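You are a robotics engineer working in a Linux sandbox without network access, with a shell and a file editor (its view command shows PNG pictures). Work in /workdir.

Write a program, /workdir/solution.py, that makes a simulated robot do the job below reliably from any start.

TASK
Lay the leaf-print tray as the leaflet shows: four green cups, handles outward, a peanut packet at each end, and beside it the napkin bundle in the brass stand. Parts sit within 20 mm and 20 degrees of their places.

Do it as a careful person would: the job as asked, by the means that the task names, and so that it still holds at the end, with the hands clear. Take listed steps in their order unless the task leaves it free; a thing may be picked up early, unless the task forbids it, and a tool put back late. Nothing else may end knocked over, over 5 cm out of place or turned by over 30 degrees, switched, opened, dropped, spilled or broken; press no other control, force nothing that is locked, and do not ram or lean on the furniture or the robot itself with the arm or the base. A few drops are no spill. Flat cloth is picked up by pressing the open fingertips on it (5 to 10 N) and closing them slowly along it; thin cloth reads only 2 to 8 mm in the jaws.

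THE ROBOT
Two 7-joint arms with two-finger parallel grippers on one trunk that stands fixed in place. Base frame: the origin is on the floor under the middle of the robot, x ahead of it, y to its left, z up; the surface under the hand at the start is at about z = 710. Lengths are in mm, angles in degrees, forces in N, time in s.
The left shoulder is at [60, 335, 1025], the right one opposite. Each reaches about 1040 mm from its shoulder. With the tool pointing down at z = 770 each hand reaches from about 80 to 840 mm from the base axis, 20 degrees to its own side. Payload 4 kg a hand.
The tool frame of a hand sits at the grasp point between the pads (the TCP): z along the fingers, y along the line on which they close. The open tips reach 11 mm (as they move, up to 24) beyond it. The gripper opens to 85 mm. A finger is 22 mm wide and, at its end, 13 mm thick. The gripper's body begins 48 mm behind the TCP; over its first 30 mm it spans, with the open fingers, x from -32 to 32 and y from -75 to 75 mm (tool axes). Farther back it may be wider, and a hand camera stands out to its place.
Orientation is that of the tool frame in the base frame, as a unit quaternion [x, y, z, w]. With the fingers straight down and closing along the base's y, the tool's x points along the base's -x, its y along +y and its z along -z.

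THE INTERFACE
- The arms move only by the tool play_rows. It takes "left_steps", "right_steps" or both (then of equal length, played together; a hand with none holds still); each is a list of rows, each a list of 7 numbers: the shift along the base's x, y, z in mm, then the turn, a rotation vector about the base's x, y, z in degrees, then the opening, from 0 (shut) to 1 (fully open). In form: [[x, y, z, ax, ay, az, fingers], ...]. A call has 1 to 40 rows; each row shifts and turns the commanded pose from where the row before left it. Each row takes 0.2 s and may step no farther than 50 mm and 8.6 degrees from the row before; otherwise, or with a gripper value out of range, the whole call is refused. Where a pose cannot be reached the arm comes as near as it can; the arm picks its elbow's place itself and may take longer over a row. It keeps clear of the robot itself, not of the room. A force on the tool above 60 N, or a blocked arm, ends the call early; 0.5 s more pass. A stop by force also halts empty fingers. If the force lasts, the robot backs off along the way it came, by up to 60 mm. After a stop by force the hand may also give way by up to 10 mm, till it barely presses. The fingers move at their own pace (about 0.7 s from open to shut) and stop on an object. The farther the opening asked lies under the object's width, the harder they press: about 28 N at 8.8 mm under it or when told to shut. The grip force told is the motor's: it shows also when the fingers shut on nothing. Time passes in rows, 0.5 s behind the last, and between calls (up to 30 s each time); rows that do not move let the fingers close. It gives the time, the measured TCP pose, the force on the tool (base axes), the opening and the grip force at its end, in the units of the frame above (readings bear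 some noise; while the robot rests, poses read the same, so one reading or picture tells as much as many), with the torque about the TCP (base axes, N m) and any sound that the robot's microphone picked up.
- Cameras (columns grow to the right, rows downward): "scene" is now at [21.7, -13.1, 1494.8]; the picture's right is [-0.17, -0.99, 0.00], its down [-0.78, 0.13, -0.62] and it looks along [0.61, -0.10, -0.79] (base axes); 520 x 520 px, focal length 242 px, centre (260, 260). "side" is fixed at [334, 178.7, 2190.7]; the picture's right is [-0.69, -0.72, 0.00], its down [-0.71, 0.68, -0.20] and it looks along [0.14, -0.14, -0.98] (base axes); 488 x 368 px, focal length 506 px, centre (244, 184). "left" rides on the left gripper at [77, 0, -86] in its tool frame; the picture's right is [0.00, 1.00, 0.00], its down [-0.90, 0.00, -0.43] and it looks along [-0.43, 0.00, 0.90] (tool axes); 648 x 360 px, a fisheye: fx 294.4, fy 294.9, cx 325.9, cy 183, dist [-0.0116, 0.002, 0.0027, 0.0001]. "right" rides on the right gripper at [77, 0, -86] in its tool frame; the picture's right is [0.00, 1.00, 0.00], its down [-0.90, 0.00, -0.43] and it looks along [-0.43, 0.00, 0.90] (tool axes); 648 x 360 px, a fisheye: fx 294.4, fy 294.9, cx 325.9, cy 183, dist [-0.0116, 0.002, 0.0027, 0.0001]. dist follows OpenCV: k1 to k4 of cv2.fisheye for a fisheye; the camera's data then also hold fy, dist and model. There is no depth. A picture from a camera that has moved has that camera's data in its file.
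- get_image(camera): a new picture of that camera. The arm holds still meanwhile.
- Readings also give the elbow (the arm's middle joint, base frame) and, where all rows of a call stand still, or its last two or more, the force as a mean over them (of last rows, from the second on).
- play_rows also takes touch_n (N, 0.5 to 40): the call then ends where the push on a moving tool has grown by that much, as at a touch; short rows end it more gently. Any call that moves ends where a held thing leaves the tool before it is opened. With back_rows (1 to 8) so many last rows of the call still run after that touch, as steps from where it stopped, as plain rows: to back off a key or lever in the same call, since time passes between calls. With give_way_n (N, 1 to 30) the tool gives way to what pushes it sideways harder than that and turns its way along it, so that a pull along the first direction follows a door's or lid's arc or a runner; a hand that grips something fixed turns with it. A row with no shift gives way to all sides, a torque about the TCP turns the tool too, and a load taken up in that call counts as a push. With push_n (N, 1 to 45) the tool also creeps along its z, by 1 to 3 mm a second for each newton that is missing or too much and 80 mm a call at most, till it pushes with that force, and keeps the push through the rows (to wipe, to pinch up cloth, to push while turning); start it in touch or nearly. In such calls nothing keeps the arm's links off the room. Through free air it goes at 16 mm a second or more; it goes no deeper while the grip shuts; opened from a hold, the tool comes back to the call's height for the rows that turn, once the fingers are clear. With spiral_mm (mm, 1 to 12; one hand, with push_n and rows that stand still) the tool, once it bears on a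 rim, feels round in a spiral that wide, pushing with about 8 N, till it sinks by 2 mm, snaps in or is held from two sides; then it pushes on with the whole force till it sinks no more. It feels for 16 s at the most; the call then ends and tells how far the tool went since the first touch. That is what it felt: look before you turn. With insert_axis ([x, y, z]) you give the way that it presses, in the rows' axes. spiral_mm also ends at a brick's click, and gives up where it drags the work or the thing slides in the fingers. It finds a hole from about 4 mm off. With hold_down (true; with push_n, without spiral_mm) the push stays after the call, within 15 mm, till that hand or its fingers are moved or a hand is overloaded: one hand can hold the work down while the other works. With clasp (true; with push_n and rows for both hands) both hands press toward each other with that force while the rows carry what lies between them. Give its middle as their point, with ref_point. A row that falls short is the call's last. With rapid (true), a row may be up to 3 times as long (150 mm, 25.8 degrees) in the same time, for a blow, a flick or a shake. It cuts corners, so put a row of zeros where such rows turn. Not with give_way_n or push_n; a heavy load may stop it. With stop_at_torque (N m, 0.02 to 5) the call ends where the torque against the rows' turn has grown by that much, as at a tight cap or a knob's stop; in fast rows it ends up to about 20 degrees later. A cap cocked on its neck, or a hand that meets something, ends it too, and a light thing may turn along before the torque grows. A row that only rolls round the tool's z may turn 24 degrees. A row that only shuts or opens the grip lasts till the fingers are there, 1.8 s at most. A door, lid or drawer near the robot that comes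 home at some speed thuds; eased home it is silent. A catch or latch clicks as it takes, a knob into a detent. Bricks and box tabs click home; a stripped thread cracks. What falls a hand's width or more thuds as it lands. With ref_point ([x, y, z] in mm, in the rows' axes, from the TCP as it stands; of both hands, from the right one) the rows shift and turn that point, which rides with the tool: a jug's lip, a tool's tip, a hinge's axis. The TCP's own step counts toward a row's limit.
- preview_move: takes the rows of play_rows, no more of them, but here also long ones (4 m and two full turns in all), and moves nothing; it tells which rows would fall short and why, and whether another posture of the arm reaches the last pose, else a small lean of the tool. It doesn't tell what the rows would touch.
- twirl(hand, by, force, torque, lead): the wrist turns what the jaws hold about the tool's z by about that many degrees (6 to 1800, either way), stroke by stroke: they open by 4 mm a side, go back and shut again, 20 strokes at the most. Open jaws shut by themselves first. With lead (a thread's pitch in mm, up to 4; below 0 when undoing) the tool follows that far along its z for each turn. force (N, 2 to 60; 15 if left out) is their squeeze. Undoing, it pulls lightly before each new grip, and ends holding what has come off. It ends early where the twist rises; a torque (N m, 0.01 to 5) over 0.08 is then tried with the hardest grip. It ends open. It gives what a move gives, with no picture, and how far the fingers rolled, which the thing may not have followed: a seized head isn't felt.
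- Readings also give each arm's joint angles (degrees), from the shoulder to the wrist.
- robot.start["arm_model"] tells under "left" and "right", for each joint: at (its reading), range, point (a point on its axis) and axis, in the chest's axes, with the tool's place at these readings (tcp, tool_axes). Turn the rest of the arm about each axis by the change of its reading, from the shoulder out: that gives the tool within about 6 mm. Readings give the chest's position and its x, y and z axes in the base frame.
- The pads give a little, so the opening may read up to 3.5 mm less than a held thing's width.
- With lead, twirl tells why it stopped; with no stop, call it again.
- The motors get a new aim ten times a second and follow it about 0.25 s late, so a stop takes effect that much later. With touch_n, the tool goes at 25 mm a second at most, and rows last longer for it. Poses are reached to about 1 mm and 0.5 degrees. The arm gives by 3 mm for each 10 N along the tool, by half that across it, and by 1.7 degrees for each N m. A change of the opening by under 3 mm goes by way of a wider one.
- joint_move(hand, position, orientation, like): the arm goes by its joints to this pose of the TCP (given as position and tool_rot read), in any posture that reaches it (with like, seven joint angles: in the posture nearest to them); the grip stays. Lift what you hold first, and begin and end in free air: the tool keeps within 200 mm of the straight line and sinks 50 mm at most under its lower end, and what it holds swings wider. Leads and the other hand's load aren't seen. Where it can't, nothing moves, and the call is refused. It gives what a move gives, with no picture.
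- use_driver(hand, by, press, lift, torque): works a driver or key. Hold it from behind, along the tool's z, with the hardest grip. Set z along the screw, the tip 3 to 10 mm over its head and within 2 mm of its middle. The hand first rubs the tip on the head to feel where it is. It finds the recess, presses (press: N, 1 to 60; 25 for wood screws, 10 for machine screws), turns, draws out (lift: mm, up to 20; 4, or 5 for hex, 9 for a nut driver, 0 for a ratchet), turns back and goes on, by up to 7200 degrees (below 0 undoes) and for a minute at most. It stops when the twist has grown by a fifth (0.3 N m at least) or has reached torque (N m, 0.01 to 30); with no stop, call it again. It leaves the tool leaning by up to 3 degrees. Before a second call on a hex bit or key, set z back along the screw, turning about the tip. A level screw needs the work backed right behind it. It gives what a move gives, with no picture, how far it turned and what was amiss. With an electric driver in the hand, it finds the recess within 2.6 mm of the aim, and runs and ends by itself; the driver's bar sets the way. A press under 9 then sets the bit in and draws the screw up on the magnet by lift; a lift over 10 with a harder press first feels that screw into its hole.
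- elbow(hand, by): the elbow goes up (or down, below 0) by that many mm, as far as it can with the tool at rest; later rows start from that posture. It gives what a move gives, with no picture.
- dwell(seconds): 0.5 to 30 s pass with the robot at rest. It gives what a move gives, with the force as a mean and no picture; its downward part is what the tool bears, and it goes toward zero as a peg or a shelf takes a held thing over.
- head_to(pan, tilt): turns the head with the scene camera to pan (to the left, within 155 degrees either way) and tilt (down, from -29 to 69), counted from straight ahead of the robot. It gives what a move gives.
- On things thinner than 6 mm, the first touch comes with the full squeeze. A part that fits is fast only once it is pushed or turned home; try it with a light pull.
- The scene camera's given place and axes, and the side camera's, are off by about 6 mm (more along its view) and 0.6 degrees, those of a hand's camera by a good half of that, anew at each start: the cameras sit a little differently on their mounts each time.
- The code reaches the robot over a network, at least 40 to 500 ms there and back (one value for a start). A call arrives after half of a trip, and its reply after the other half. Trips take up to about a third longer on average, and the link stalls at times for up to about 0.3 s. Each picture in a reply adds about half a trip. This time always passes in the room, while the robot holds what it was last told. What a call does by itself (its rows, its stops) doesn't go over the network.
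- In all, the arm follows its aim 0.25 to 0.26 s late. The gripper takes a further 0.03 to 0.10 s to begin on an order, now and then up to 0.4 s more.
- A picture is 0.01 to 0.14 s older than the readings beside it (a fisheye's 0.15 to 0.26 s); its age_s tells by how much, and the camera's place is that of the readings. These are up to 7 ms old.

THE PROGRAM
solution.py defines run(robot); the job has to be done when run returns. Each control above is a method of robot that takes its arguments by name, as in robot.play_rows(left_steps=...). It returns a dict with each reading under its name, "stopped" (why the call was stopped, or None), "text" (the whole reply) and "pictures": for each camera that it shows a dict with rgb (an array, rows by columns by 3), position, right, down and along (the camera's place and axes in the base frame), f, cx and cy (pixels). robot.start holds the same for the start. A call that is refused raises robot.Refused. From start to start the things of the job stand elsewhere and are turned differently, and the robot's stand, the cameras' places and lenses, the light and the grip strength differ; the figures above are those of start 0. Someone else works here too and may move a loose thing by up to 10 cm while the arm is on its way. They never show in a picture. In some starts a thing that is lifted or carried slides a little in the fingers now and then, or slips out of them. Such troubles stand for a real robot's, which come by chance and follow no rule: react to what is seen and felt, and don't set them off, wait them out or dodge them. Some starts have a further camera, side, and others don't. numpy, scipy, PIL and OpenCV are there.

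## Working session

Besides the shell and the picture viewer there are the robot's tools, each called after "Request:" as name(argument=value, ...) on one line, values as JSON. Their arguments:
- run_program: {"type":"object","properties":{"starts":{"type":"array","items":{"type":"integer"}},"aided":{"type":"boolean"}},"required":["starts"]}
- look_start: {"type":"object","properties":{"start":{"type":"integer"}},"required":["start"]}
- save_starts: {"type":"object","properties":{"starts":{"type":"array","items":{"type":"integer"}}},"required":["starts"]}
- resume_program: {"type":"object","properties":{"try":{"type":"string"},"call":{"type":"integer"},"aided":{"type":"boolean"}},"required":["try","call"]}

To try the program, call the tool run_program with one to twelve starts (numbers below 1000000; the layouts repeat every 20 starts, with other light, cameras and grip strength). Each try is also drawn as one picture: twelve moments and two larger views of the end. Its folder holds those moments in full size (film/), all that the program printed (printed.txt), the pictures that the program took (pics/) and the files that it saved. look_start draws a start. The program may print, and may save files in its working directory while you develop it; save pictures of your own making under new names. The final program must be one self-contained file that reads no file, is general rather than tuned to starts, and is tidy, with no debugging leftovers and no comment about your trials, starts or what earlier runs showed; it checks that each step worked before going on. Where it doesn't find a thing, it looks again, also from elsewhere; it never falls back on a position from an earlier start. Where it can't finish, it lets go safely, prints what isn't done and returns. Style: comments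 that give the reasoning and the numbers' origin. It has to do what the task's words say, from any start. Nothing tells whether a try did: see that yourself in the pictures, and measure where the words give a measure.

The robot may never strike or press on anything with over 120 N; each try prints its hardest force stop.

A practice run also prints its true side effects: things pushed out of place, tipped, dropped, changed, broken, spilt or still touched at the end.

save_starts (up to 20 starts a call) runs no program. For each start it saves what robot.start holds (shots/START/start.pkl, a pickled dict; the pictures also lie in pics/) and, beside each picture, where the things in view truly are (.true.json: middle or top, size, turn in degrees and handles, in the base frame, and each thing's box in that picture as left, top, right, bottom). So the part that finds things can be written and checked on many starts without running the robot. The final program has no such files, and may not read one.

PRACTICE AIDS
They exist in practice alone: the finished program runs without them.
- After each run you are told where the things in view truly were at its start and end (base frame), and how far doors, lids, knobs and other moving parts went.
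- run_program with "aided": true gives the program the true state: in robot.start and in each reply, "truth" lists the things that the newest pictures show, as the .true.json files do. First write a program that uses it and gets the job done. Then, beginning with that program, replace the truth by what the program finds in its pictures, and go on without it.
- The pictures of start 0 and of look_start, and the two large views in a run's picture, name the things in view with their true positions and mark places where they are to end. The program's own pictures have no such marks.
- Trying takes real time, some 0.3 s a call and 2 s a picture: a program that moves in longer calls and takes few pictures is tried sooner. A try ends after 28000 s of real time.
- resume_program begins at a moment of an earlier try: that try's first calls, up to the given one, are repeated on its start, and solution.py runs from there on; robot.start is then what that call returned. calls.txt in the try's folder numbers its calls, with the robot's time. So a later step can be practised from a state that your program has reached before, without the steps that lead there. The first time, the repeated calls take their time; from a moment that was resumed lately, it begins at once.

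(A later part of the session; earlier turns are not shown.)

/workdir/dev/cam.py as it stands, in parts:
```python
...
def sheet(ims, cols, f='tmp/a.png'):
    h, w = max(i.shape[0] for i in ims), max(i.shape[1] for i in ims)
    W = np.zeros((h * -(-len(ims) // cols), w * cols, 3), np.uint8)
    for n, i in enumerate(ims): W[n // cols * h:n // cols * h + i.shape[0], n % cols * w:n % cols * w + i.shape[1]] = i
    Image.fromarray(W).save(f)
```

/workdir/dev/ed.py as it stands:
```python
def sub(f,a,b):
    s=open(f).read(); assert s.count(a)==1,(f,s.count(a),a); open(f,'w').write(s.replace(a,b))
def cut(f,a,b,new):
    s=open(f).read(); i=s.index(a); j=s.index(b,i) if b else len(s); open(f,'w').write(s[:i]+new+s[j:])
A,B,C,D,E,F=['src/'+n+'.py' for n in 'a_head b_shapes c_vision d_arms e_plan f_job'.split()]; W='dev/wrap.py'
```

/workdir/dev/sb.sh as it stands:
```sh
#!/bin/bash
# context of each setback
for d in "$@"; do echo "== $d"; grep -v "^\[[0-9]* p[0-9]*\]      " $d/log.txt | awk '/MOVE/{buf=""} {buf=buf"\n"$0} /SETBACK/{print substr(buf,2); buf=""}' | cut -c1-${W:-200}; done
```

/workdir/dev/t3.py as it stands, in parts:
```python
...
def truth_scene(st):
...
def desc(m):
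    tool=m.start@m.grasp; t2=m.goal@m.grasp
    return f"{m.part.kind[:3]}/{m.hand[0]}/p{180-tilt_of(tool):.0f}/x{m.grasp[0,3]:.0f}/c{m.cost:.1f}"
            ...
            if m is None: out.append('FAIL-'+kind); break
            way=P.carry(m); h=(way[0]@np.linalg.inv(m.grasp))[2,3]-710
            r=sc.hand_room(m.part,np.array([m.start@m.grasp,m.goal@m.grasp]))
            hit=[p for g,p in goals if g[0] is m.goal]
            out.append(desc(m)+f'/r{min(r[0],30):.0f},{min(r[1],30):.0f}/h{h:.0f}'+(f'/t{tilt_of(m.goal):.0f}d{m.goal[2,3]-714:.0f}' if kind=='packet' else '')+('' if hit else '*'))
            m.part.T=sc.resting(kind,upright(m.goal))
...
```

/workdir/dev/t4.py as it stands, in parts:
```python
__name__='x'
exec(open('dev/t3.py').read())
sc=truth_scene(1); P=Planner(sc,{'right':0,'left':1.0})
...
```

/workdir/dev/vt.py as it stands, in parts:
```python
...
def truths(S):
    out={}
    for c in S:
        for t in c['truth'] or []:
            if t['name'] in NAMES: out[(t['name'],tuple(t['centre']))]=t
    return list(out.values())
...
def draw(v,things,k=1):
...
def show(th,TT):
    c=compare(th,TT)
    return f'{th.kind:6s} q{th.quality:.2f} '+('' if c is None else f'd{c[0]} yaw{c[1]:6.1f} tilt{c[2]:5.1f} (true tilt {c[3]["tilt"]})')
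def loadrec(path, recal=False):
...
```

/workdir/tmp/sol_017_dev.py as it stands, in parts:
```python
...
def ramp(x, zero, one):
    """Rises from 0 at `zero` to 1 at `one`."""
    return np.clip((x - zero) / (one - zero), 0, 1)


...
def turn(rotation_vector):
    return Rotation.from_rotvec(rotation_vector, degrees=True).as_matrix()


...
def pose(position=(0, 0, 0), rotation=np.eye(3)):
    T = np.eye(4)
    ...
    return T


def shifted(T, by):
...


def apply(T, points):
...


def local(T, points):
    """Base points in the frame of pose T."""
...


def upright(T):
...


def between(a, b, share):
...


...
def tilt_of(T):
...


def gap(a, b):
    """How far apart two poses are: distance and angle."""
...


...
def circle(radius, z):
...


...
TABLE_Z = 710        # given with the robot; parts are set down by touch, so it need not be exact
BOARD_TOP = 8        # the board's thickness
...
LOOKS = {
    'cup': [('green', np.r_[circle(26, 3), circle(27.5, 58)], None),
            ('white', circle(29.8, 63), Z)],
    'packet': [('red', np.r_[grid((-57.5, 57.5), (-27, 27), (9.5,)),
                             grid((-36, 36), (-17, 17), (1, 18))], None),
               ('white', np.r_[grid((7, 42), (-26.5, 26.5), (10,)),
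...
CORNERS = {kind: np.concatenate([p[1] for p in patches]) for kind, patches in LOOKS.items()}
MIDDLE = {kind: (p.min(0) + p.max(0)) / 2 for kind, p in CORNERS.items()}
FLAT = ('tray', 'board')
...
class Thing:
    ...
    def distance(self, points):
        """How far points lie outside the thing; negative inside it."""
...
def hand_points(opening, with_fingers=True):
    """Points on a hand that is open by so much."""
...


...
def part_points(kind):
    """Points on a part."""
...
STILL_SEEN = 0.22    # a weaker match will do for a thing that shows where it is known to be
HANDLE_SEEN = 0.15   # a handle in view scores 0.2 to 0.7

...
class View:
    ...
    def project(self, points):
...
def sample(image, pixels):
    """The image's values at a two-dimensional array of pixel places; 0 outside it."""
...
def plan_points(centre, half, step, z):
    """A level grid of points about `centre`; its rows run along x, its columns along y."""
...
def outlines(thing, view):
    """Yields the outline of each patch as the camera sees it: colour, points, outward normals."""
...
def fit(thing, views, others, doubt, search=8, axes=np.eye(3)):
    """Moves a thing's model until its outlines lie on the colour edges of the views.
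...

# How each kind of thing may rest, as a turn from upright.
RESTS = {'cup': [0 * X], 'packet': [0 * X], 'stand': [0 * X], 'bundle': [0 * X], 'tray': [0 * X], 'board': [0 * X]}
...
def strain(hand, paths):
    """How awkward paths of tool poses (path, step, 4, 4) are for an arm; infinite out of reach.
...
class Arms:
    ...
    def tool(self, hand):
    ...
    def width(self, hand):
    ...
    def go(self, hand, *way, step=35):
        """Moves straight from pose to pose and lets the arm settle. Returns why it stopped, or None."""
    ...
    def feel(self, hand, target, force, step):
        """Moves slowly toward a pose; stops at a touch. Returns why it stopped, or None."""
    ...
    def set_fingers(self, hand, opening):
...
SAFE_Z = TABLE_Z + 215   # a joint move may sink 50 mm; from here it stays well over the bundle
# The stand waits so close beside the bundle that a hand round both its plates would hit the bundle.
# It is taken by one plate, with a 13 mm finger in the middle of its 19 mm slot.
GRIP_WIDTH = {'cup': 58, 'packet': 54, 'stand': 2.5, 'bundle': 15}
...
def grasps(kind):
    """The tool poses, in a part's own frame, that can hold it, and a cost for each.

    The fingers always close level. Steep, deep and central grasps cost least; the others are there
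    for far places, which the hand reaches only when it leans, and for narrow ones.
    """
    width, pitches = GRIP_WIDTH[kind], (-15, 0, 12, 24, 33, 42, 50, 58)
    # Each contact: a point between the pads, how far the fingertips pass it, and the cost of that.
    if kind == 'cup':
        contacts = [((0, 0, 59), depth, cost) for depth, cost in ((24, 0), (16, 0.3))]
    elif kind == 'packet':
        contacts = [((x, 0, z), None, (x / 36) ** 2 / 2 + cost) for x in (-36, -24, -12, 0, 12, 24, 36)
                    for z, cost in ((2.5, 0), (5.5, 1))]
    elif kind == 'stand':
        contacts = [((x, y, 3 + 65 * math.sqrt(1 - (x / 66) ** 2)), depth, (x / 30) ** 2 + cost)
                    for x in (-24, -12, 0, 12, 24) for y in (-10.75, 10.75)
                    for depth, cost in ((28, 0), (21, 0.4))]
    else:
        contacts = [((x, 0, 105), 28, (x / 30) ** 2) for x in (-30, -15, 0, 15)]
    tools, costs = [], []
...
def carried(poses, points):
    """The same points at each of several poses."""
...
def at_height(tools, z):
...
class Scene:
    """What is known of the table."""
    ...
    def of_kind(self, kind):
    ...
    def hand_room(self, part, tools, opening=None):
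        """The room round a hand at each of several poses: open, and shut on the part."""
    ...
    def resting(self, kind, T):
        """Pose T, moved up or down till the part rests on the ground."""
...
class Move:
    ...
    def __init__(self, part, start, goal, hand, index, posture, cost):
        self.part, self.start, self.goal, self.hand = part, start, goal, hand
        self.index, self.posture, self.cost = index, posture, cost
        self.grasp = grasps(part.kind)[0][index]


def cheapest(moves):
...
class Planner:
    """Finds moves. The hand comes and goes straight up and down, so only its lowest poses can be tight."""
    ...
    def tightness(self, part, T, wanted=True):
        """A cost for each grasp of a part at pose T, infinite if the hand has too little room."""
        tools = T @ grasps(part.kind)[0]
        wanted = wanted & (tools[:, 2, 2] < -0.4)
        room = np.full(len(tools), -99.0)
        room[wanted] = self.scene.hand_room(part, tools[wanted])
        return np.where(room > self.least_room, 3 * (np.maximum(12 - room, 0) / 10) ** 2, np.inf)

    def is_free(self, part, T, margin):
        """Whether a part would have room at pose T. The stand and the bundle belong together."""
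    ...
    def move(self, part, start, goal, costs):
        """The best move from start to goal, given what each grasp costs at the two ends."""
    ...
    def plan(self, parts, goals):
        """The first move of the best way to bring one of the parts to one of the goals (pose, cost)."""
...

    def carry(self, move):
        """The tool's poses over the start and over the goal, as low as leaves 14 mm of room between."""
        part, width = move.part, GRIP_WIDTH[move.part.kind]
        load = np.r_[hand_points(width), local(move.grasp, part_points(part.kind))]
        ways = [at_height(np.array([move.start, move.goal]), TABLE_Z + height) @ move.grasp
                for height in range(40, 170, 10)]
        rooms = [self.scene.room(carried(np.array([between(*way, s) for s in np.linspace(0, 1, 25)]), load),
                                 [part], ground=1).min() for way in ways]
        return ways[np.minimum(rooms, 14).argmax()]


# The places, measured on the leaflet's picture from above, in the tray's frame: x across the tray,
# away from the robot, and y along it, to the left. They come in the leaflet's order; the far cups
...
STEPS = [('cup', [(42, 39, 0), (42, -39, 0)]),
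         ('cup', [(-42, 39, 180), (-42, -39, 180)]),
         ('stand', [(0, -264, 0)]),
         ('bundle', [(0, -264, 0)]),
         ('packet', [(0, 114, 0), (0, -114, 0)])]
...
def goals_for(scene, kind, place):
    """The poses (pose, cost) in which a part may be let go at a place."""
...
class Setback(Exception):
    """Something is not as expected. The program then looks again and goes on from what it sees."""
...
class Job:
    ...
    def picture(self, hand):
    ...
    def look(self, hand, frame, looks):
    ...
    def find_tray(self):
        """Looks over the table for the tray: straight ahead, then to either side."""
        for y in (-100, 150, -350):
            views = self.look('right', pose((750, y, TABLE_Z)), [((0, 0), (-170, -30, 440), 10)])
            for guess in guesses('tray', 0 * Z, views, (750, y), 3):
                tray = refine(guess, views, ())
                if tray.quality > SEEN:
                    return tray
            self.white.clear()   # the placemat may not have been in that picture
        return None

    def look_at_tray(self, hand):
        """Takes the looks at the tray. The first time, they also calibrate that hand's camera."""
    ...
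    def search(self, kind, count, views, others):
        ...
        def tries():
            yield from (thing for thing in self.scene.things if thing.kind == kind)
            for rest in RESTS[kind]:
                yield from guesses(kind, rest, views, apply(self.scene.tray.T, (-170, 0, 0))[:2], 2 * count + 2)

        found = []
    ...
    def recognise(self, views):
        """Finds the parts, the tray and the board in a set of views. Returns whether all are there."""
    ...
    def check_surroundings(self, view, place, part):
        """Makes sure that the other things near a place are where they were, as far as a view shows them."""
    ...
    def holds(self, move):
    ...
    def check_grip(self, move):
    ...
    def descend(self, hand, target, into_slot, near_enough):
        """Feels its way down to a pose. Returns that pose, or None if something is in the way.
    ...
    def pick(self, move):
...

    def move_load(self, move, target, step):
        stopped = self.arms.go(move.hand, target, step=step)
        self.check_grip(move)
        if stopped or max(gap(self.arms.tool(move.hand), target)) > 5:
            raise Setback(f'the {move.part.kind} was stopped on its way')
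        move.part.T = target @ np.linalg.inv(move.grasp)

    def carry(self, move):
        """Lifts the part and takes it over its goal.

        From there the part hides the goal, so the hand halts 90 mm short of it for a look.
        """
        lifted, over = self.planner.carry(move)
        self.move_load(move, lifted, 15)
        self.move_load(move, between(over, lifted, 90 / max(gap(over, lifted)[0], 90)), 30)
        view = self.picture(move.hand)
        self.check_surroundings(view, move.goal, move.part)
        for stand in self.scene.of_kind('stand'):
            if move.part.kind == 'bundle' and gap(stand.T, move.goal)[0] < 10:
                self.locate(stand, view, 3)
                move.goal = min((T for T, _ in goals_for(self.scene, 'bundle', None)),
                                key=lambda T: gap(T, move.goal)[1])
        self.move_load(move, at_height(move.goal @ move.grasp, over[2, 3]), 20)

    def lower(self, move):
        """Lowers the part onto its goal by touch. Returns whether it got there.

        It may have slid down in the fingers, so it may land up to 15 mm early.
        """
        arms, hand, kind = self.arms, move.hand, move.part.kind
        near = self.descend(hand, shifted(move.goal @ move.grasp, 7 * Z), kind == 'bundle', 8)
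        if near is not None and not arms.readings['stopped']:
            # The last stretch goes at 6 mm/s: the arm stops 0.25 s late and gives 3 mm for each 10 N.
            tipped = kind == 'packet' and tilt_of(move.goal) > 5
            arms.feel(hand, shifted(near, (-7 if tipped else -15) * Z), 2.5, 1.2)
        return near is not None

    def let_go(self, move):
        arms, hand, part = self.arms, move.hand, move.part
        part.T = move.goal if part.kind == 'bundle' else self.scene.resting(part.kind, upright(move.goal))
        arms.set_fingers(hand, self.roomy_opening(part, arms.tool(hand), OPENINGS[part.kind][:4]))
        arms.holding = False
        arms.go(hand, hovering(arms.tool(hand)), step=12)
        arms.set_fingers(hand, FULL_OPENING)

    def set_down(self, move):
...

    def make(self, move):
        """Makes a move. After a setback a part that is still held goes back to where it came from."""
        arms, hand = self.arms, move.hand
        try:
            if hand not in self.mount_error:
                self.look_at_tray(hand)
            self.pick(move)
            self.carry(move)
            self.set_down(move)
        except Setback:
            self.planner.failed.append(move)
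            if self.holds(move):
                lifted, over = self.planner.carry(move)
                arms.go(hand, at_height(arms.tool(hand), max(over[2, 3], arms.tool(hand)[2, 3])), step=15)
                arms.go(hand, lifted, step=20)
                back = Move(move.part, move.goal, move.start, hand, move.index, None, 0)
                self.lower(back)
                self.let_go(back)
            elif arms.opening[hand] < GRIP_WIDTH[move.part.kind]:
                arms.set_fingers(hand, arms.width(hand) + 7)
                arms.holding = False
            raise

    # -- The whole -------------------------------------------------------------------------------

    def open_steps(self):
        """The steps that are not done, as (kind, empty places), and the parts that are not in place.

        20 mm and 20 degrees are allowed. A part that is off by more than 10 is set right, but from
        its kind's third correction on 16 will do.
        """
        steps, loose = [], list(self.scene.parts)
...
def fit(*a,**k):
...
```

Request:
run_program(starts=[108,115,112], aided=true)

```text
start 108: the program ran to its end; ended at 798 s after 378 calls; force stops 0; side effects: none; picture: runs/019_start108/film.png
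truly, at the start (base frame, mm): green cup middle [639.0, -137.0, 750.0], turned 130.0 degrees; green cup middle [672.0, -257.0, 748.0], turned 171.0 degrees; green cup middle [464.0, -132.0, 748.0], turned -52.0 degrees; green cup middle [490.0, -321.0, 747.0], turned 153.0 degrees; peanut packet middle [577.0, 200.0, 728.0], turned -103.0 degrees; peanut packet middle [571.0, 102.0, 728.0], turned -93.0 degrees; brass napkin stand middle [570.0, 32.0, 752.0], turned -1.0 degrees; napkin bundle middle [570.0, -26.0, 770.0], turned -1.0 degrees; snack board middle [569.0, -41.0, 727.0], turned -91.0 degrees
truly, at the end (base frame, mm): green cup middle [640.0, -137.0, 750.0], turned 128.0 degrees; green cup middle [673.0, -257.0, 748.0], turned 171.0 degrees; green cup middle [464.0, -132.0, 748.0], turned -52.0 degrees; green cup middle [490.0, -321.0, 747.0], turned 153.0 degrees; peanut packet middle [577.0, 200.0, 728.0], turned -103.0 degrees; peanut packet middle [571.0, 102.0, 728.0], turned -93.0 degrees; brass napkin stand middle [868.0, -381.0, 744.0], turned 2.0 degrees; napkin bundle middle [867.0, -382.0, 766.0], turned 2.0 degrees
the bundle met something above its place
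Not done: 2 cup(s) not in place; 2 cup(s) not in place; 2 packet(s) not in place
clock 797.7 pics 68

start 115: the program ran to its end; ended at 780 s after 377 calls; force stops 0; side effects: none; picture: runs/019_start115/film.png
truly, at the start (base frame, mm): green cup middle [675.0, -96.0, 750.0], turned 32.0 degrees; green cup middle [694.0, -266.0, 744.0], turned -5.0 degrees; green cup middle [495.0, -85.0, 750.0], turned -123.0 degrees; green cup middle [552.0, -228.0, 750.0], turned -161.0 degrees; peanut packet middle [599.0, 235.0, 728.0], turned -40.0 degrees; peanut packet middle [575.0, 123.0, 728.0], turned -91.0 degrees; brass napkin stand middle [576.0, 53.0, 752.0], turned 1.0 degrees; napkin bundle middle [576.0, -5.0, 770.0], turned 1.0 degrees; snack board middle [576.0, -20.0, 727.0], turned -89.0 degrees
truly, at the end (base frame, mm): green cup middle [676.0, -42.0, 738.0], turned 12.0 degrees; green cup middle [694.0, -266.0, 744.0], turned -5.0 degrees; green cup middle [495.0, -85.0, 750.0], turned -123.0 degrees; green cup middle [552.0, -227.0, 750.0], turned -161.0 degrees; peanut packet middle [599.0, 235.0, 728.0], turned -40.0 degrees; peanut packet middle [575.0, 123.0, 728.0], turned -91.0 degrees; brass napkin stand middle [868.0, -331.0, 744.0], turned 1.0 degrees; napkin bundle middle [871.0, -330.0, 766.0], turned 1.0 degrees
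the bundle met something above its place
Not done: 2 cup(s) not in place; 2 cup(s) not in place; 2 packet(s) not in place
clock 779.7 pics 68

start 112: the program ran to its end; ended at 680 s after 331 calls; force stops 0; side effects: none; picture: runs/019_start112/film.png
truly, at the start (base frame, mm): green cup middle [564.0, -184.0, 750.0], turned -113.0 degrees; green cup middle [590.0, -341.0, 745.0], turned 36.0 degrees; green cup middle [391.0, -205.0, 750.0], turned 94.0 degrees; green cup middle [416.0, -406.0, 745.0], turned -157.0 degrees; peanut packet middle [475.0, 107.0, 728.0], turned -87.0 degrees; peanut packet middle [475.0, 23.0, 728.0], turned -92.0 degrees; brass napkin stand middle [475.0, -47.0, 752.0], turned 0.0 degrees; napkin bundle middle [475.0, -105.0, 770.0], turned 0.0 degrees; snack board middle [475.0, -120.0, 727.0], turned -90.0 degrees
truly, at the end (base frame, mm): green cup middle [564.0, -184.0, 750.0], turned -113.0 degrees; green cup middle [590.0, -341.0, 745.0], turned 36.0 degrees; green cup middle [391.0, -205.0, 750.0], turned 94.0 degrees; green cup middle [416.0, -406.0, 745.0], turned -157.0 degrees; peanut packet middle [475.0, 107.0, 728.0], turned -87.0 degrees; peanut packet middle [475.0, 23.0, 728.0], turned -92.0 degrees; brass napkin stand middle [770.0, -435.0, 744.0], turned 1.0 degrees; napkin bundle middle [476.0, -106.0, 770.0], turned 0.0 degrees; paper napkin middle [677.0, 611.0, 742.0]; paper napkin middle [682.0, 602.0, 743.0]; paper napkin middle [681.0, 614.0, 743.0]; zip bag middle [690.0, 613.0, 739.0]; snack packet middle [712.0, 527.0, 743.0], turned 89.0 degrees; napkin holder middle [672.0, 654.0, 727.0], turned 39.0 degrees; snack packet middle [712.0, 526.0, 724.0], turned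 90.0 degrees
Not done: 2 cup(s) not in place; 2 cup(s) not in place; 1 bundle(s) not in place; 2 packet(s) not in place
clock 679.5 pics 59
```

```bash
cd /workdir && W=170 bash dev/sb.sh runs/019_start{108,115}; for s in 108 115 112; do grep -c "MOVE bundle" runs/019_start$s/log.txt; done; grep "cup at (6[67]" runs/019_start115/log.txt | cut -c1-150;  grep -B1 -A12 "recognise" runs/019_start115/log.txt | tail -14 | cut -c1-150
```

```text
== runs/019_start108
[285 p27] MOVE bundle at (568, -26, 718), turned -1, leaning 0 -> [ 866.9 -384.8  713. ] yaw 1 tip 0 | right pitch 33 tcp [  1.9   0.  102. ] cost 0.4 room [66.8 10.5] 0s
[294 p28]    close bundle at (568, -26, 718), turned -1, leaning 0 q0.82 err [-2.   1.   0.8] yaw 0 truetilt 0
[300 p28]    grip 15.4 [ 0.4  0.4 -0.6] [0.0, 0.02, 0.03]
[308 p29]    held bundle at (809, -316, 800), turned 1, leaning 0 err [-4.7  1.4 11.5] yaw 0 truetilt 6
[308 p29]    close stand at (867, -385, 710), turned -179, leaning 0 q0.60 err [-1.1 -0.8  0. ] yaw 0 truetilt 0
[311 p29]    stop play_rows row 21 (right hand): touch [ 868.7 -383.8  831.6] [-0.5  0.6  0. ]
[317 p29]    stop play_rows row 4 (right hand): touch [ 869.8 -387.1  832. ] [0.3 0.3 0.5]
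[320 p29]    stop play_rows row 3 (right hand): touch [ 868.6 -382.9  831.2] [ 0.  -0.5  0.2]
[322 p29]    stop play_rows row 3 (right hand): touch [ 869.3 -389.6  831.7] [-0.6  0.5  0.1]
[325 p29]    stop play_rows row 3 (right hand): touch [ 867.8 -380.3  831.2] [ 0.3  0.4 -0.5]
[326 p29]    lowered False 16.2
[336 p29]    stop play_rows row 18 (right hand): touch [570.6 -27.2 840.1] [0.2 0.2 0.5]
[341 p29]    stop play_rows row 3 (right hand): touch [570.7 -27.7 840. ] [-0.4  3.7  0.2]
[344 p29]    stop play_rows row 4 (right hand): touch [570.2 -24.1 839.3] [-1.2 -0.7  0. ]
[347 p29]    stop play_rows row 3 (right hand): touch [569.4 -29.6 843. ] [ 0.4  2.  -0.4]
[350 p29]    stop play_rows row 4 (right hand): touch [569.8 -23.1 842.6] [ 0.1 -1.9 -1.1]
[351 p29]    lowered False 22.2
[357 p29] SETBACK the bundle met something above its place
== runs/019_start115
[604 p52] MOVE bundle at (576, -5, 718), turned 1, leaning 0 -> [ 867.1 -334.   713. ] yaw 1 tip 0 | right pitch 33 tcp [  1.9   0.  102. ] cost 0.4 room [64.4 10.5] 0s
[611 p53]    close bundle at (576, -5, 718), turned 1, leaning 0 q0.91 err [ 1.3 -0.7  0. ] yaw -0 truetilt 0
[618 p53]    grip 15.3 [-0.5  0.4  0. ] [-0.02, -0.02, -0.03]
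[625 p54]    held bundle at (808, -267, 800), turned 1, leaning 0 err [-2.5 -0.6 12.5] yaw -0 truetilt 6
[625 p54]    close stand at (867, -334, 710), turned 1, leaning 0 q0.65 err [-0.9 -0.   0. ] yaw 0 truetilt 0
[628 p54]    stop play_rows row 19 (right hand): touch [ 869.4 -333.6  834.9] [-0.2  0.2  0.5]
[634 p54]    stop play_rows row 3 (right hand): touch [ 868.4 -337.3  835. ] [ 0.3 -0.5  0.1]
[636 p54]    stop play_rows row 4 (right hand): touch [ 869.3 -331.7  834.3] [-0.1 -0.7  0.3]
[640 p54]    stop play_rows row 3 (right hand): touch [ 869.1 -338.7  834.4] [-0.4 -0.2 -0.2]
[642 p54]    stop play_rows row 4 (right hand): touch [ 868.5 -329.4  833.3] [-0.6 -0.6  1. ]
[644 p54]    lowered False 18.3
[653 p54]    stop play_rows row 18 (right hand): touch [578.3  -4.  843.7] [-0.4 -1.   0.1]
[658 p54]    stop play_rows row 3 (right hand): touch [578.4  -6.9 843.6] [-0.3  0.6  0.4]
[661 p54]    stop play_rows row 3 (right hand): touch [578.3  -3.6 842.9] [-0.2 -1.6  0. ]
[664 p54]    stop play_rows row 4 (right hand): touch [578.5  -7.7 842.8] [-0.4  0.6  0.5]
[666 p54]    stop play_rows row 3 (right hand): touch [578.   -1.2 842.5] [-1.7 -2.6  0.4]
[668 p54]    lowered False 23.0
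[673 p54] SETBACK the bundle met something above its place
16
16
16
[54 p7]      cup at (667, -101, 718), turned 32, leaning 0 q0.66 err [ 0.8  0.3 -0.5] yaw -0 truetilt 0
[54 p7]      cup at (675, -266, 717), turned -3, leaning 19 q0.60 err [ 0.9  0.3 -0.7] yaw 2 truetilt 21
[698 p59]      cup at (675, -266, 717), turned -3, leaning 19 q0.60 err [ 0.9  0.3 -0.7] yaw 2 truetilt 20
[727 p64]      cup at (675, -266, 717), turned -3, leaning 19 q0.60 err [ 0.9  0.3 -0.7] yaw 2 truetilt 20
[698 p59]      packet at (574, 123, 718), turned -1, leaning 0 q0.62 err [-1.2 -0.1 -0.5] yaw -0 truetilt 0
[727 p64] recognise False 11s {'right': array([ 4.5,  2.1,  0.8, -0.3,  0. ,  0.4])}
[727 p64]      tray at (862, -71, 711), turned 1, leaning 0 q0.49 err [-0.2  1.2 -0.3] yaw -1 truetilt 0
[727 p64]      board at (576, -20, 710), turned 1, leaning 0 q0.74 err [ 0.4  0.5 -0.2] yaw -0 truetilt 0
[727 p64]      bundle at (576, -5, 718), turned 1, leaning 0 q0.69 err [-1.7  1.3  0. ] yaw 1 truetilt 0
[727 p64]      cup at (500, -77, 718), turned -123, leaning 0 q0.80 err [-0.2 -0.1 -0.5] yaw 0 truetilt 0
[727 p64]      cup at (561, -224, 718), turned -161, leaning 0 q0.70 err [-0.9 -0.2 -0.5] yaw -0 truetilt 0
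[727 p64]      cup at (675, -266, 717), turned -3, leaning 19 q0.60 err [ 0.9  0.3 -0.7] yaw 2 truetilt 20
[727 p64]      stand at (868, -330, 710), turned 1, leaning 0 q0.67 err [0.2 0.6 0. ] yaw -0 truetilt 0
[727 p64]      packet at (599, 235, 718), turned 49, leaning 0 q0.65 err [-0.5  0.  -0.5] yaw -1 truetilt 0
[727 p64]      packet at (574, 123, 718), turned -1, leaning 0 q0.61 err [-1.2 -0.1 -0.5] yaw -0 truetilt 0
[727 p64] MOVE bundle at (576, -5, 718), turned 1, leaning 0 -> [ 868.2 -330.4  713. ] yaw 1 tip 0 | right pitch 24 tcp [-13.6   0.  101.8] cost 0.5 r
[744 p65]    close bundle at (576, -5, 718), turned 1, leaning 0 q0.90 err [-1.7  1.3  0. ] yaw 1 truetilt 0
[751 p65]    grip 15.2 [-0.2  0.6 -0.6] [0.04, -0.03, 0.0]
```

```bash
cd /workdir && cat > tmp/e.py <<'E'
exec(open('dev/ed.py').read())
cut(E,"    def carry(self, move):","# The places, measured",'''    def routes(self, move):
        """Ways for a part, seen from above: straight, or along the lane between the board and the tray."""
        yield [move.start, move.goal]
        tray = upright(self.scene.tray.T)
        start, goal = local(tray, np.array([move.start[:3, 3], move.goal[:3, 3]]))
        for x in (-160, -170, -150, -180, -140):
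            points = np.array([start, (x, *start[1:]), (x, *goal[1:]), goal])
            gone = np.r_[0, np.cumsum(np.linalg.norm(np.diff(points, axis=0), axis=1))]
            yield [pose(apply(tray, point), between(move.start, move.goal, share)[:3, :3])
                   for point, share in zip(points, gone / gone[-1])]

    def carry(self, move):
        """The tool's way from over the start to over the goal.

        A part may slip out, so it goes as low as it can, and round things rather than over them.
        It may also slide down in the fingers, and must then still pass with 8 mm to spare.
        """
        hand, load = hand_points(GRIP_WIDTH[move.part.kind]), local(move.grasp, part_points(move.part.kind))
        best, most = None, -np.inf
        for height, route in itertools.product(range(42, 173, 10), list(self.routes(move))):
            way = at_height(np.array(route), TABLE_Z + height) @ move.grasp
            tools = np.array([between(a, b, share) for a, b in zip(way, way[1:])
                              for share in np.linspace(0, 1, 2 + int(max(gap(a, b)) / 15))])
            if len(route) == 2 or np.isfinite(strain(move.hand, tools[None])[0][0]):
                points = [carried(tools, np.r_[hand, load]), carried(tools, load) - SLIDE * Z]
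                room = self.scene.room(np.concatenate(points, 1), [move.part]).min()
                if room > most:
                    best, most = list(way), room
            if most > 8:
                break
        return best


''')
sub(E,"# The stand waits so close","SLIDE = 22               # a part that slides down by 15 mm and turns 7 degrees hangs so much lower\n# The stand waits so close")
sub(E,"""        self.grasp = grasps(part.kind)[0][index]
""","""        self.grasp = grasps(part.kind)[0][index]
        self.trail = []   # the tool's poses so far with the part in the air
""")
cut(F,"    def move_load(self, move, target, step):","        view = self.picture(move.hand)\n        self.check_surroundings(view, move.goal",'''    def move_load(self, move, target, step):
        stopped = self.arms.go(move.hand, target, step=step)
        self.check_grip(move)
        if stopped or max(gap(self.arms.tool(move.hand), target)) > 5:
            raise Setback(f'the {move.part.kind} was stopped on its way')
        move.trail.append(target)
        move.part.T = target @ np.linalg.inv(move.grasp)

    def carry(self, move):
        """Lifts the part and takes it over its goal.

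        From there the part hides the goal, so the hand halts 90 mm short of it for a look.
        """
        *way, over = self.planner.carry(move)
        self.move_load(move, way[0], 15)
        for target in way[1:] + [between(over, way[-1], 90 / max(gap(over, way[-1])[0], 90))]:
            self.move_load(move, target, 30)
''')
cut(F,"    def lower(self, move):","    def let_go",'''    def lower(self, move):
        """Lowers the part onto its goal by touch. Returns whether it got there.

        It may have slid in the fingers and so land early. But if the bundle stops 26 mm over the
        board, that may be the top of a rail.
        """
        arms, hand, kind = self.arms, move.hand, move.part.kind
        in_rails = kind == 'bundle' and self.scene.board.distance(move.goal[:3, 3] + 5 * Z) < 0
        early = SLIDE if in_rails else SLIDE + 10
        near = self.descend(hand, shifted(move.goal @ move.grasp, 7 * Z), kind == 'bundle', early - 7)
        if near is not None and not arms.readings['stopped']:
            # The last stretch goes at 6 mm/s: the arm stops 0.25 s late and gives 3 mm for each 10 N.
            tipped = kind == 'packet' and tilt_of(move.goal) > 5
            arms.feel(hand, shifted(near, (-7 if tipped else -15) * Z), 2.5, 1.2)
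        return near is not None

''')
cut(F,"    def make(self, move):","    # -- The whole",'''    def give_up(self, move):
        """Frees the hand. A part that is still held goes back the way it came and is set down there."""
        arms, hand = self.arms, move.hand
        if self.holds(move):
            if move.trail:
                arms.go(hand, at_height(arms.tool(hand), move.trail[0][2, 3]), *move.trail[::-1], step=20)
            move.goal = move.start
            self.lower(move)
            self.let_go(move)
        elif arms.opening[hand] < GRIP_WIDTH[move.part.kind]:
            # Wide open, the fingers could hit a neighbour.
            arms.set_fingers(hand, arms.width(hand) + 7)
        arms.holding = False

    def make(self, move):
        try:
            if move.hand not in self.mount_error:
                self.look_at_tray(move.hand)
            self.pick(move)
            self.carry(move)
            self.set_down(move)
        except Exception:
            self.planner.failed.append(move)
            self.give_up(move)
            raise

''')
sub('dev/t3.py',"way=P.carry(m);","t1=time.time(); way=P.carry(m); t1=time.time()-t1;")
sub('dev/t3.py',"""out.append(desc(m)+f'/r{min(r[0],30):.0f},{min(r[1],30):.0f}/h{h:.0f}'+(f'/t{tilt_of(m.goal):.0f}d{m.goal[2,3]-714:.0f}' if kind=='packet' else '')+('' if hit else '*'))""",
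"""out.append(f'{kind[0]}{h:.0f}'+('L' if len(way)>2 else '')+(f'({t1:.0f}s)' if t1>2 else '')+('' if hit else '*'))""")
E
python3 tmp/e.py && (python3 dev/t3.py 0 1 2 3 4 5 6 7 8 9 > tmp/p1.txt & python3 dev/t3.py 10 11 12 13 14 15 16 17 18 19 > tmp/p2.txt; wait; cat tmp/p1.txt tmp/p2.txt)
```

```text
Still running in the background as job /tmp/bash_jobs.1000/7930671474cf (pid 4435).
```

```bash
cd /workdir && cat tmp/p1.txt tmp/p2.txt; top -bn1 | head -12
```

```text
0 [ 762. -172.] 8 32s c52 c52 c42L c52 s92L(5s) b102(2s) p62L p52
1 [ 712. -172.] 8 35s c52 c52 c52 c42 s152(10s) b102 p72L p52
2 [812. -72.] 8 41s c52 c102(2s) c52 c52 s92L(7s) b102(3s) p62L p52
3 [ 812. -172.] 8 45s c52 c52 c52 c52L s92L(7s) b102(3s) p62L p52
4 [ 762. -222.] 8 41s c52 c42L c52 c52 s92L(7s) b102(3s) p62L p52
5 [912. -72.] 8 210s c52 c42* c102(2s) c52 c52 s92L(8s) b102(2s) p52L p42* p52L
6 [ 912. -122.] 8 152s c42L c42* c62L c52 c52L s92L(6s) b102 p52L p42* p52
10 [ 762. -122.] 8 36s c52 c52 c52 c52L s142L(10s) b102 p62L p52
11 [ 762. -172.] 8 31s c52 c52 c42L c52 s92L(6s) b102 p62L p52
12 [ 762. -172.] 8 39s c52 c52 c52 c52 s92L(6s) b102(3s) p62L p52
13 [912. -22.] 8 112s c52 c42* c52L c52 c52L s92L(7s) b102(3s) p52L p52
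14 [ 862. -122.] 8 39s c52 c102(3s) c52 c52 s92L(7s) b102(3s) p62L p52L
15 [862. -72.] 8 37s c52 c52L c52 c52L s92L(7s) b102(3s) p62L p52
16 [ 912. -122.] 8 211s c102(2s) c42* c102 c52 c62L s102L(9s) b102(3s) p52L p42* p52
top - 11:54:31 up  4:20,  0 users,  load average: 3.04, 2.52, 1.49
Tasks: 76 total, 3 running, 73 sleep, 0 d-sleep, 0 stopped, 0 zombie
%Cpu(s): 91.1 us,  6.7 sy,  0.0 ni,  0.0 id,  0.0 wa,  0.0 hi,  0.0 si,  2.2 st 
MiB Mem :   3987.3 total,   3385.0 free,    550.2 used,    275.8 buff/cache     
MiB Swap:      0.0 total,      0.0 free,      0.0 used.   3437.0 avail Mem 

  PID USER      PR  NI    VIRT    RES    SHR S  %CPU  %MEM     TIME+ COMMAND
 4440 agent     20   0  519016 129688  52316 R  96.4   3.2   9:26.36 python3.13
 4441 agent     20   0  526516 134404  52120 R  96.4   3.3   9:21.35 python3.13
    1 root      10 -10   68148  13732  10052 S   0.0   0.3   1:12.18 process_a+
    2 root      20   0       0      0      0 S   0.0   0.0   0:00.00 kthreadd
    3 root      20   0       0      0      0 S   0.0   0.0   0:00.00 pool_work+
```

```bash
cd /workdir && kill -- -$(cat /tmp/bash_jobs.1000/7930671474cf/pid); sed -i 's/range(42, 173, 10)/range(45, 176, 10)/' src/e_plan.py && cat > tmp/v.py <<'E'
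exec(open('dev/vt.py').read())
R,S,V=loadrec('runs/019_start115')
t=[t for t in truths(S[55:65]) if t['name']=='green cup' and t['tilt']>45]; print(t[:1])
c=np.array(t[0]['centre']); ims=[]
for i in range(55,65):
    v=V[i]; u=v.project(c).round().astype(int); im=cv2.copyMakeBorder(draw(v,[]),200,200,200,200,0)
    if 0<u[0]<648 and 0<u[1]<360: ims.append(cv2.resize(im[u[1]+150:u[1]+250,u[0]+150:u[0]+250],None,fx=2.5,fy=2.5,interpolation=cv2.INTER_CUBIC))
sheet(ims,5)
E
python3 tmp/v.py
```

```text
[{'name': 'green cup', 'centre': [676.0, -42.0, 738.0], 'size': [78.0, 58.0, 63.0], 'yaw': 12.0, 'tilt': 85, 'foot_top_z': [687.0, 788.0]}]
```

View /workdir/tmp/a.png

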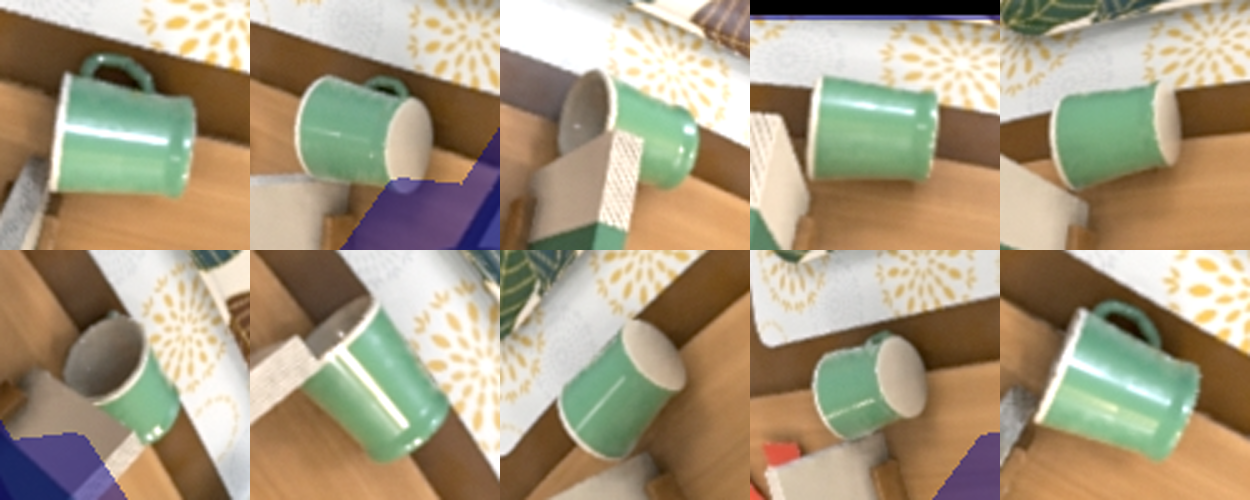

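```bash
cd /workdir && cat > tmp/e.py <<'E'
exec(open('dev/ed.py').read())
sub(B,"""            ('white', circle(29.8, 63), Z)],""","""            ('white', circle(29.8, 63), Z), ('white', circle(25, 0), -Z)],""")
cut(C,"# How each kind of thing may rest",None,'''def plan_of(views, colours, points):
    """Each of some colours as the views show it on a level grid of points."""
    pixels = [view.project(points) for view in views]
    clear = [sample(view.clear, p) for view, p in zip(views, pixels)]
    return {colour: sum(sample(view.colours[colour], p) * c for view, p, c in zip(views, pixels, clear))
            / np.maximum(sum(clear), 1).astype(np.float32) for colour in colours}


def peaks(score, least, apart):
    """The cells in which a score is highest, best first and so many cells apart."""
    score = score.copy()
    while score.max() > least:
        i, j = np.unravel_index(score.argmax(), score.shape)
        yield i, j
        cv2.circle(score, (int(j), int(i)), apart, 0, -1)


def guesses(kind, views, centre):
    """Likely poses of an upright thing, best first.

    The pictures are laid onto the level of the thing's top and searched with a stencil of it.
    """
    step = 8 if kind in FLAT else 3
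    corners, middle = CORNERS[kind], MIDDLE[kind]
    foot = TABLE_Z + (0 if kind in FLAT else BOARD_TOP - 2)
    points = plan_points(centre, SEARCHED, step, foot + (middle[2] if kind == 'stand' else corners[:, 2].max()))
    patches = [(colour, c - middle) for colour, c, normal in LOOKS[kind] if normal is None or normal[2] > 0]
    plans = plan_of(views, [colour for colour, _ in patches], points)
    half = int(np.linalg.norm((corners - middle)[:, :2], axis=1).max() / step) + 4
    yaws = [0] if kind == 'cup' else range(-90, 90, 5) if kind in FLAT else range(-180, 180, 12)
    scores = []
    for yaw in yaws:
        labels = np.zeros((2 * half + 1, 2 * half + 1), np.uint8)
        for colour, c in patches:
            cells = (c @ turn(yaw * Z).T)[:, 1::-1] / step + half
            cv2.fillConvexPoly(labels, cv2.convexHull(cells.round().astype(np.int32)),
                               1 + list(plans).index(colour))
        score = 0
        for label in np.unique(labels)[1:]:
            inside = labels == label
            outside = (cv2.dilate(inside.astype(np.uint8), np.ones((7, 7))) > 0) & ~inside
            stencil = inside / inside.sum() - 0.7 * outside / outside.sum()
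            score = score + cv2.filter2D(list(plans.values())[label - 1], -1, stencil)
        if kind == 'cup':   # its green wall shows beside its white mouth
            score *= ramp(cv2.filter2D(plans['green'], -1, outside / outside.sum()), -0.02, 0.08)
        scores.append(score)
    for cell in peaks(np.max(scores, 0), 0.12, 30 // step):
        spin = turn(yaws[np.argmax([score[cell] for score in scores])] * Z)
        yield Thing(kind, pose((*(points[cell] - spin @ middle)[:2], foot), spin))


def lying_cups(views, centre, known):
    """Likely poses of cups that lie on their side, where glaze shows that belongs to no known thing.

    From above such a cup is a green square, so every direction is tried on the outlines.
    """
    points = plan_points(centre, SEARCHED, 3, TABLE_Z + 34)
    glaze = cv2.blur(plan_of(views, ['glaze'], points)['glaze'], (15, 15))
    for thing in known:
        glaze[thing.distance(points) < 18] = 0
    for cell in peaks(glaze, 0.3, 20):
        poses = [pose(points[cell], turn(yaw * Z) @ turn(90 * X)) @ pose(-MIDDLE['cup']) for yaw in range(0, 360, 30)]
        fits = [fit(Thing('cup', T), views, known, (10, 10, 5, 12, 12, 15), 12) for T in poses]
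        LASTF[:]=[(round(glaze[cell],2),[round(f.quality,2) for f in fits])]
        yield max(fits, key=lambda cup: cup.quality)
''')
sub(C,"HANDLE_SEEN = 0.15 ","SEARCHED = (420, 600)   # half the depth and width of the area in which things are sought\nLASTF=[]\nHANDLE_SEEN = 0.15 ")
sub(F,"for guess in guesses('tray', 0 * Z, views, (750, y), 3):","for guess in itertools.islice(guesses('tray', views, (750, y)), 3):")
sub(F,"""            yield from (thing for thing in self.scene.things if thing.kind == kind)
            for rest in RESTS[kind]:
                yield from guesses(kind, rest, views, apply(self.scene.tray.T, (-170, 0, 0))[:2], 2 * count + 2)
""","""            centre = apply(self.scene.tray.T, (-170, 0, 0))[:2]
            yield from (thing for thing in self.scene.things if thing.kind == kind)
            yield from itertools.islice(guesses(kind, views, centre), 2 * count + 2)
            if kind == 'cup' and len(found) < count:
                yield from itertools.islice(lying_cups(views, centre, others + found), 3)
""")
E
python3 tmp/e.py; cat > dev/t10.py <<'E'
exec(open('dev/vt.py').read())
def offline(run,a,b,known=True):
    R,S,V=loadrec(run); J=Job.__new__(Job); J.scene=Scene(); J.planner=Planner(J.scene,{'right':0,'left':1}); J.moves_made=[]
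    th=[Thing(k,T) for k,T in S[a]['things']]
    J.scene.tray=[t for t in th if t.kind=='tray'][0]
    if known:
        J.scene.board=([t for t in th if t.kind=='board']+[None])[0]; J.scene.parts=[t for t in th if t.kind not in FLAT]
    t0=time.time(); ok=J.recognise(V[a:b]); return J,ok,time.time()-t0,truths(S[a:b])
if __name__=='__main__':
    J,ok,dt,TT=offline(sys.argv[1],int(sys.argv[2]),int(sys.argv[3])); print(ok,round(dt),LASTF)
    for t in J.scene.parts: print(show(t,TT),t.handle_known,t.T[:3,2]*10)
    if len(sys.argv)>4:
        for p in J.scene.parts:
            if tilt_of(p.T)>45:
                t0=time.time(); m=J.planner.plan([p],[g for pl in STEPS[0][1]+STEPS[1][1] for g in goals_for(J.scene,'cup',pl)])
                if not m: print('no move'); continue
                tool=m.start@m.grasp
                print(m.hand,m.goal[:3,3],'pitch',180-tilt_of(tool),180-tilt_of(m.goal@m.grasp),'roll',tool[2,1],'cost',m.cost,J.scene.hand_room(p,np.array([tool,m.goal@m.grasp])),time.time()-t0)
E
python3 dev/t10.py runs/019_start115 55 60; python3 dev/t10.py runs/019_start115 55 65 plan
```

```text
True 12 [(np.float32(0.86), [np.float64(0.59), np.float64(0.59), np.float64(0.42), np.float64(0.25), np.float64(0.17), np.float64(0.65), np.float64(0.64), np.float64(0.65), np.float64(0.43), np.float64(0.27), np.float64(0.24), np.float64(0.59)])]
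bundle q0.70 d[-1.7  1.3  0. ] yaw   0.6 tilt  0.0 (true tilt 0) False [-0. -0. 10.]
cup    q0.81 d[-0.5  0.  -0.5] yaw  -2.0 tilt  0.0 (true tilt 0) True [-0.  0. 10.]
cup    q0.72 d[-0.9 -0.2 -0.5] yaw  -0.1 tilt  0.0 (true tilt 0) True [-0. -0. 10.]
cup    q0.65 d[0.4 2.5 0.6] yaw  40.9 tilt -1.7 (true tilt 85) True [-1.   9.9  1.2]
cup    q0.60 d[ 0.9  0.3 -0.7] yaw   1.8 tilt -0.5 (true tilt 20) True [3.3 0.1 9.4]
stand  q0.69 d[0.2 0.6 0. ] yaw  -0.1 tilt  0.0 (true tilt 0) False [ 0.  0. 10.]
packet q0.67 d[-0.5  0.  -0.5] yaw  -0.6 tilt  0.0 (true tilt 0) False [ 0. -0. 10.]
packet q0.62 d[-1.2 -0.1 -0.5] yaw  -0.4 tilt  0.0 (true tilt 0) False [-0. -0. 10.]
True 19 [(np.float32(0.81), [np.float64(0.58), np.float64(0.58), np.float64(0.28), np.float64(0.26), np.float64(0.15), np.float64(0.66), np.float64(0.66), np.float64(0.66), np.float64(0.26), np.float64(0.24), np.float64(0.23), np.float64(0.58)])]
bundle q0.69 d[-1.7  1.3  0. ] yaw   0.6 tilt  0.0 (true tilt 0) False [-0. -0. 10.]
cup    q0.80 d[-0.2 -0.1 -0.5] yaw   0.8 tilt  0.0 (true tilt 0) True [-0. -0. 10.]
cup    q0.70 d[-0.9 -0.2 -0.5] yaw  -0.1 tilt  0.0 (true tilt 0) True [-0. -0. 10.]
cup    q0.66 d[0.6 1.7 1.3] yaw  39.8 tilt -1.7 (true tilt 85) True [-1.   9.9  1.2]
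cup    q0.60 d[ 0.9  0.3 -0.7] yaw   1.8 tilt -0.5 (true tilt 20) True [3.3 0.1 9.4]
stand  q0.67 d[0.3 0.4 0. ] yaw  -0.1 tilt  0.0 (true tilt 0) False [ 0. -0. 10.]
packet q0.65 d[-0.5  0.  -0.5] yaw  -0.6 tilt  0.0 (true tilt 0) False [ 0. -0. 10.]
packet q0.61 d[-1.2 -0.1 -0.5] yaw  -0.4 tilt  0.0 (true tilt 0) False [-0. -0. 10.]
no move
```

```bash
cd /workdir && cat > tmp/e.py <<'E'
exec(open('dev/ed.py').read())
sub(E,"""        contacts = [((0, 0, 59), depth, cost) for depth, cost in ((24, 0), (16, 0.3))]
""","""        contacts = [((0, 0, 59), depth, cost) for depth, cost in ((24, 0), (16, 0.3))]
        pitches += (68, 77)   # for one that lies on its side
""")
sub(E,"""        wanted = wanted & (tools[:, 2, 2] < -0.4)
""","""        # The hand leans by 66 degrees at most, but by 80 to stand up a part that has fallen over.
        wanted = wanted & (tools[:, 2, 2] < (-0.17 if tilt_of(part.T) > 45 else -0.4))
""")
E
python3 tmp/e.py; python3 dev/t10.py runs/019_start115 55 60 plan | tail -1
cat > dev/t11.py <<'E'
exec(open('dev/t3.py').read().split("if __name__")[0])
rng=np.random.default_rng(int(sys.argv[1]))
for st in map(int,sys.argv[2:]):
  for rep in range(3):
    sc=truth_scene(st); P=Planner(sc,{'right':0,'left':1.0}); cups=sc.of_kind('cup'); c=cups[rng.integers(4)]
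    home=c.T[:3,3].copy(); 
    while True:
        p=home+(sc.tray.T[:3,3]-home)*rng.uniform(0,.7)+rng.normal(0,30,3); yaw=rng.uniform(-180,180)
        T=pose(p,turn(yaw*Z)@turn(88*X)@turn(rng.choice([-34,214])*Z))@pose(-MIDDLE['cup']); T=sc.resting('cup',T)
        if P.is_free(c,T,2): break
    c.T=T; t0=time.time()
    m=P.plan([c],[g for pl in STEPS[0][1]+STEPS[1][1] for g in goals_for(sc,'cup',pl)])
    s=f'{st} at {T[:3,3]} mouth {math.degrees(math.atan2(T[1,2],T[0,2])):.0f}: '
    if m:
        tool=m.start@m.grasp
        s+=f'{m.hand} pitch {180-tilt_of(tool):.0f}->{180-tilt_of(m.goal@m.grasp):.0f} roll {tool[2,1]:.2f} cost {m.cost:.1f} goal {m.goal[:2,3]} h {(P.carry(m)[0]@np.linalg.inv(m.grasp))[2,3]-710:.0f}'
    print(s,f'{time.time()-t0:.0f}s',flush=True)
E
export OMP_NUM_THREADS=1 OPENBLAS_NUM_THREADS=1; (timeout 500 python3 dev/t11.py 1 0 1 2 5 > tmp/p1.txt & timeout 500 python3 dev/t11.py 2 8 9 13 14 > tmp/p2.txt; wait; cat tmp/p1.txt tmp/p2.txt)
```

```text
no move
0 at [ 703.5 -254.4  754.6] mouth -118: right pitch 56->33 roll 0.19 cost 0.3 goal [ 803.  -131.9] h 75 2s
0 at [ 588.4 -284.5  748.2] mouth -76: right pitch 47->42 roll 0.19 cost 1.3 goal [ 803.  -131.9] h 105 2s
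0 at [ 441.1 -334.4  748.2] mouth -95: right pitch 39->58 roll -0.44 cost 7.7 goal [ 430. -315.] h 125 15s
1 at [ 605.6 -288.1  752.9] mouth 112: right pitch 32->58 roll -0.19 cost 3.6 goal [ 752.6 -131.6] h 85 2s
1 at [ 548.6 -184.1  748.2] mouth -87: right pitch 56->33 roll 0.19 cost 1.5 goal [ 752.6 -131.6] h 125 3s
1 at [ 519.5 -210.9  748.2] mouth 40: right pitch 15->77 roll -0.19 cost 1.9 goal [ 752.6 -131.6] h 65 2s
2 at [ 637.8 -167.1  740.2] mouth 20:  16s
2 at [ 507.4 -206.   748.2] mouth -58:  13s
2 at [ 656.8 -119.9  755.1] mouth -32: right pitch 32->68 roll -0.44 cost 1.3 goal [ 855.  -109.9] h 75 2s
5 at [ 743.5 -141.7  740.2] mouth 27:  17s
5 at [798.4 -64.  748.8] mouth -127: right pitch 32->58 roll 0.19 cost 5.0 goal [ 669. -112.] h 65 5s
5 at [ 803.5 -151.   755. ] mouth -133: right pitch 45->68 roll -0.66 cost 1.9 goal [ 955.  -109.9] h 75 1s
8 at [ 531.2 -341.6  748.2] mouth -8: right pitch 32->68 roll -0.44 cost 2.5 goal [ 905.  -109.9] h 105 3s
8 at [ 546.8 -350.9  742.3] mouth 144: right pitch 15->77 roll -0.19 cost 6.6 goal [ 551.6 -175.7] h 75 14s
8 at [ 487.1 -134.8  748.2] mouth 36:  13s
9 at [444.4 -34.8 748.2] mouth -112:  19s
9 at [ 360.6 -171.4  748.2] mouth -106: right pitch 15->77 roll 0.19 cost 2.8 goal [ 755.3 -109.5] h 145 3s
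9 at [ 570.4 -137.3  753.7] mouth 6: right pitch 15->77 roll 0.19 cost 3.2 goal [752.6 -31.6] h 75 2s
13 at [ 595.3 -237.1  748.2] mouth 97: right pitch 23->68 roll -0.19 cost 5.2 goal [ 581.4 -197.4] h 75 13s
13 at [ 498.6 -255.5  740.2] mouth -89: right pitch 15->77 roll 0.19 cost 2.1 goal [953.   18.1] h 115 4s
13 at [ 782.7 -104.3  753.3] mouth 77: left pitch 45->50 roll 0.44 cost 5.1 goal [ 671.3 -194.3] h 95 9s
14 at [ 572.1 -178.6  748.2] mouth 108:  23s
14 at [ 627.5 -129.6  748.2] mouth 166:  24s
14 at [ 512.2 -284.3  747.9] mouth 76: right pitch 23->68 roll -0.19 cost 4.3 goal [ 530. -280.] h 75 7s
```

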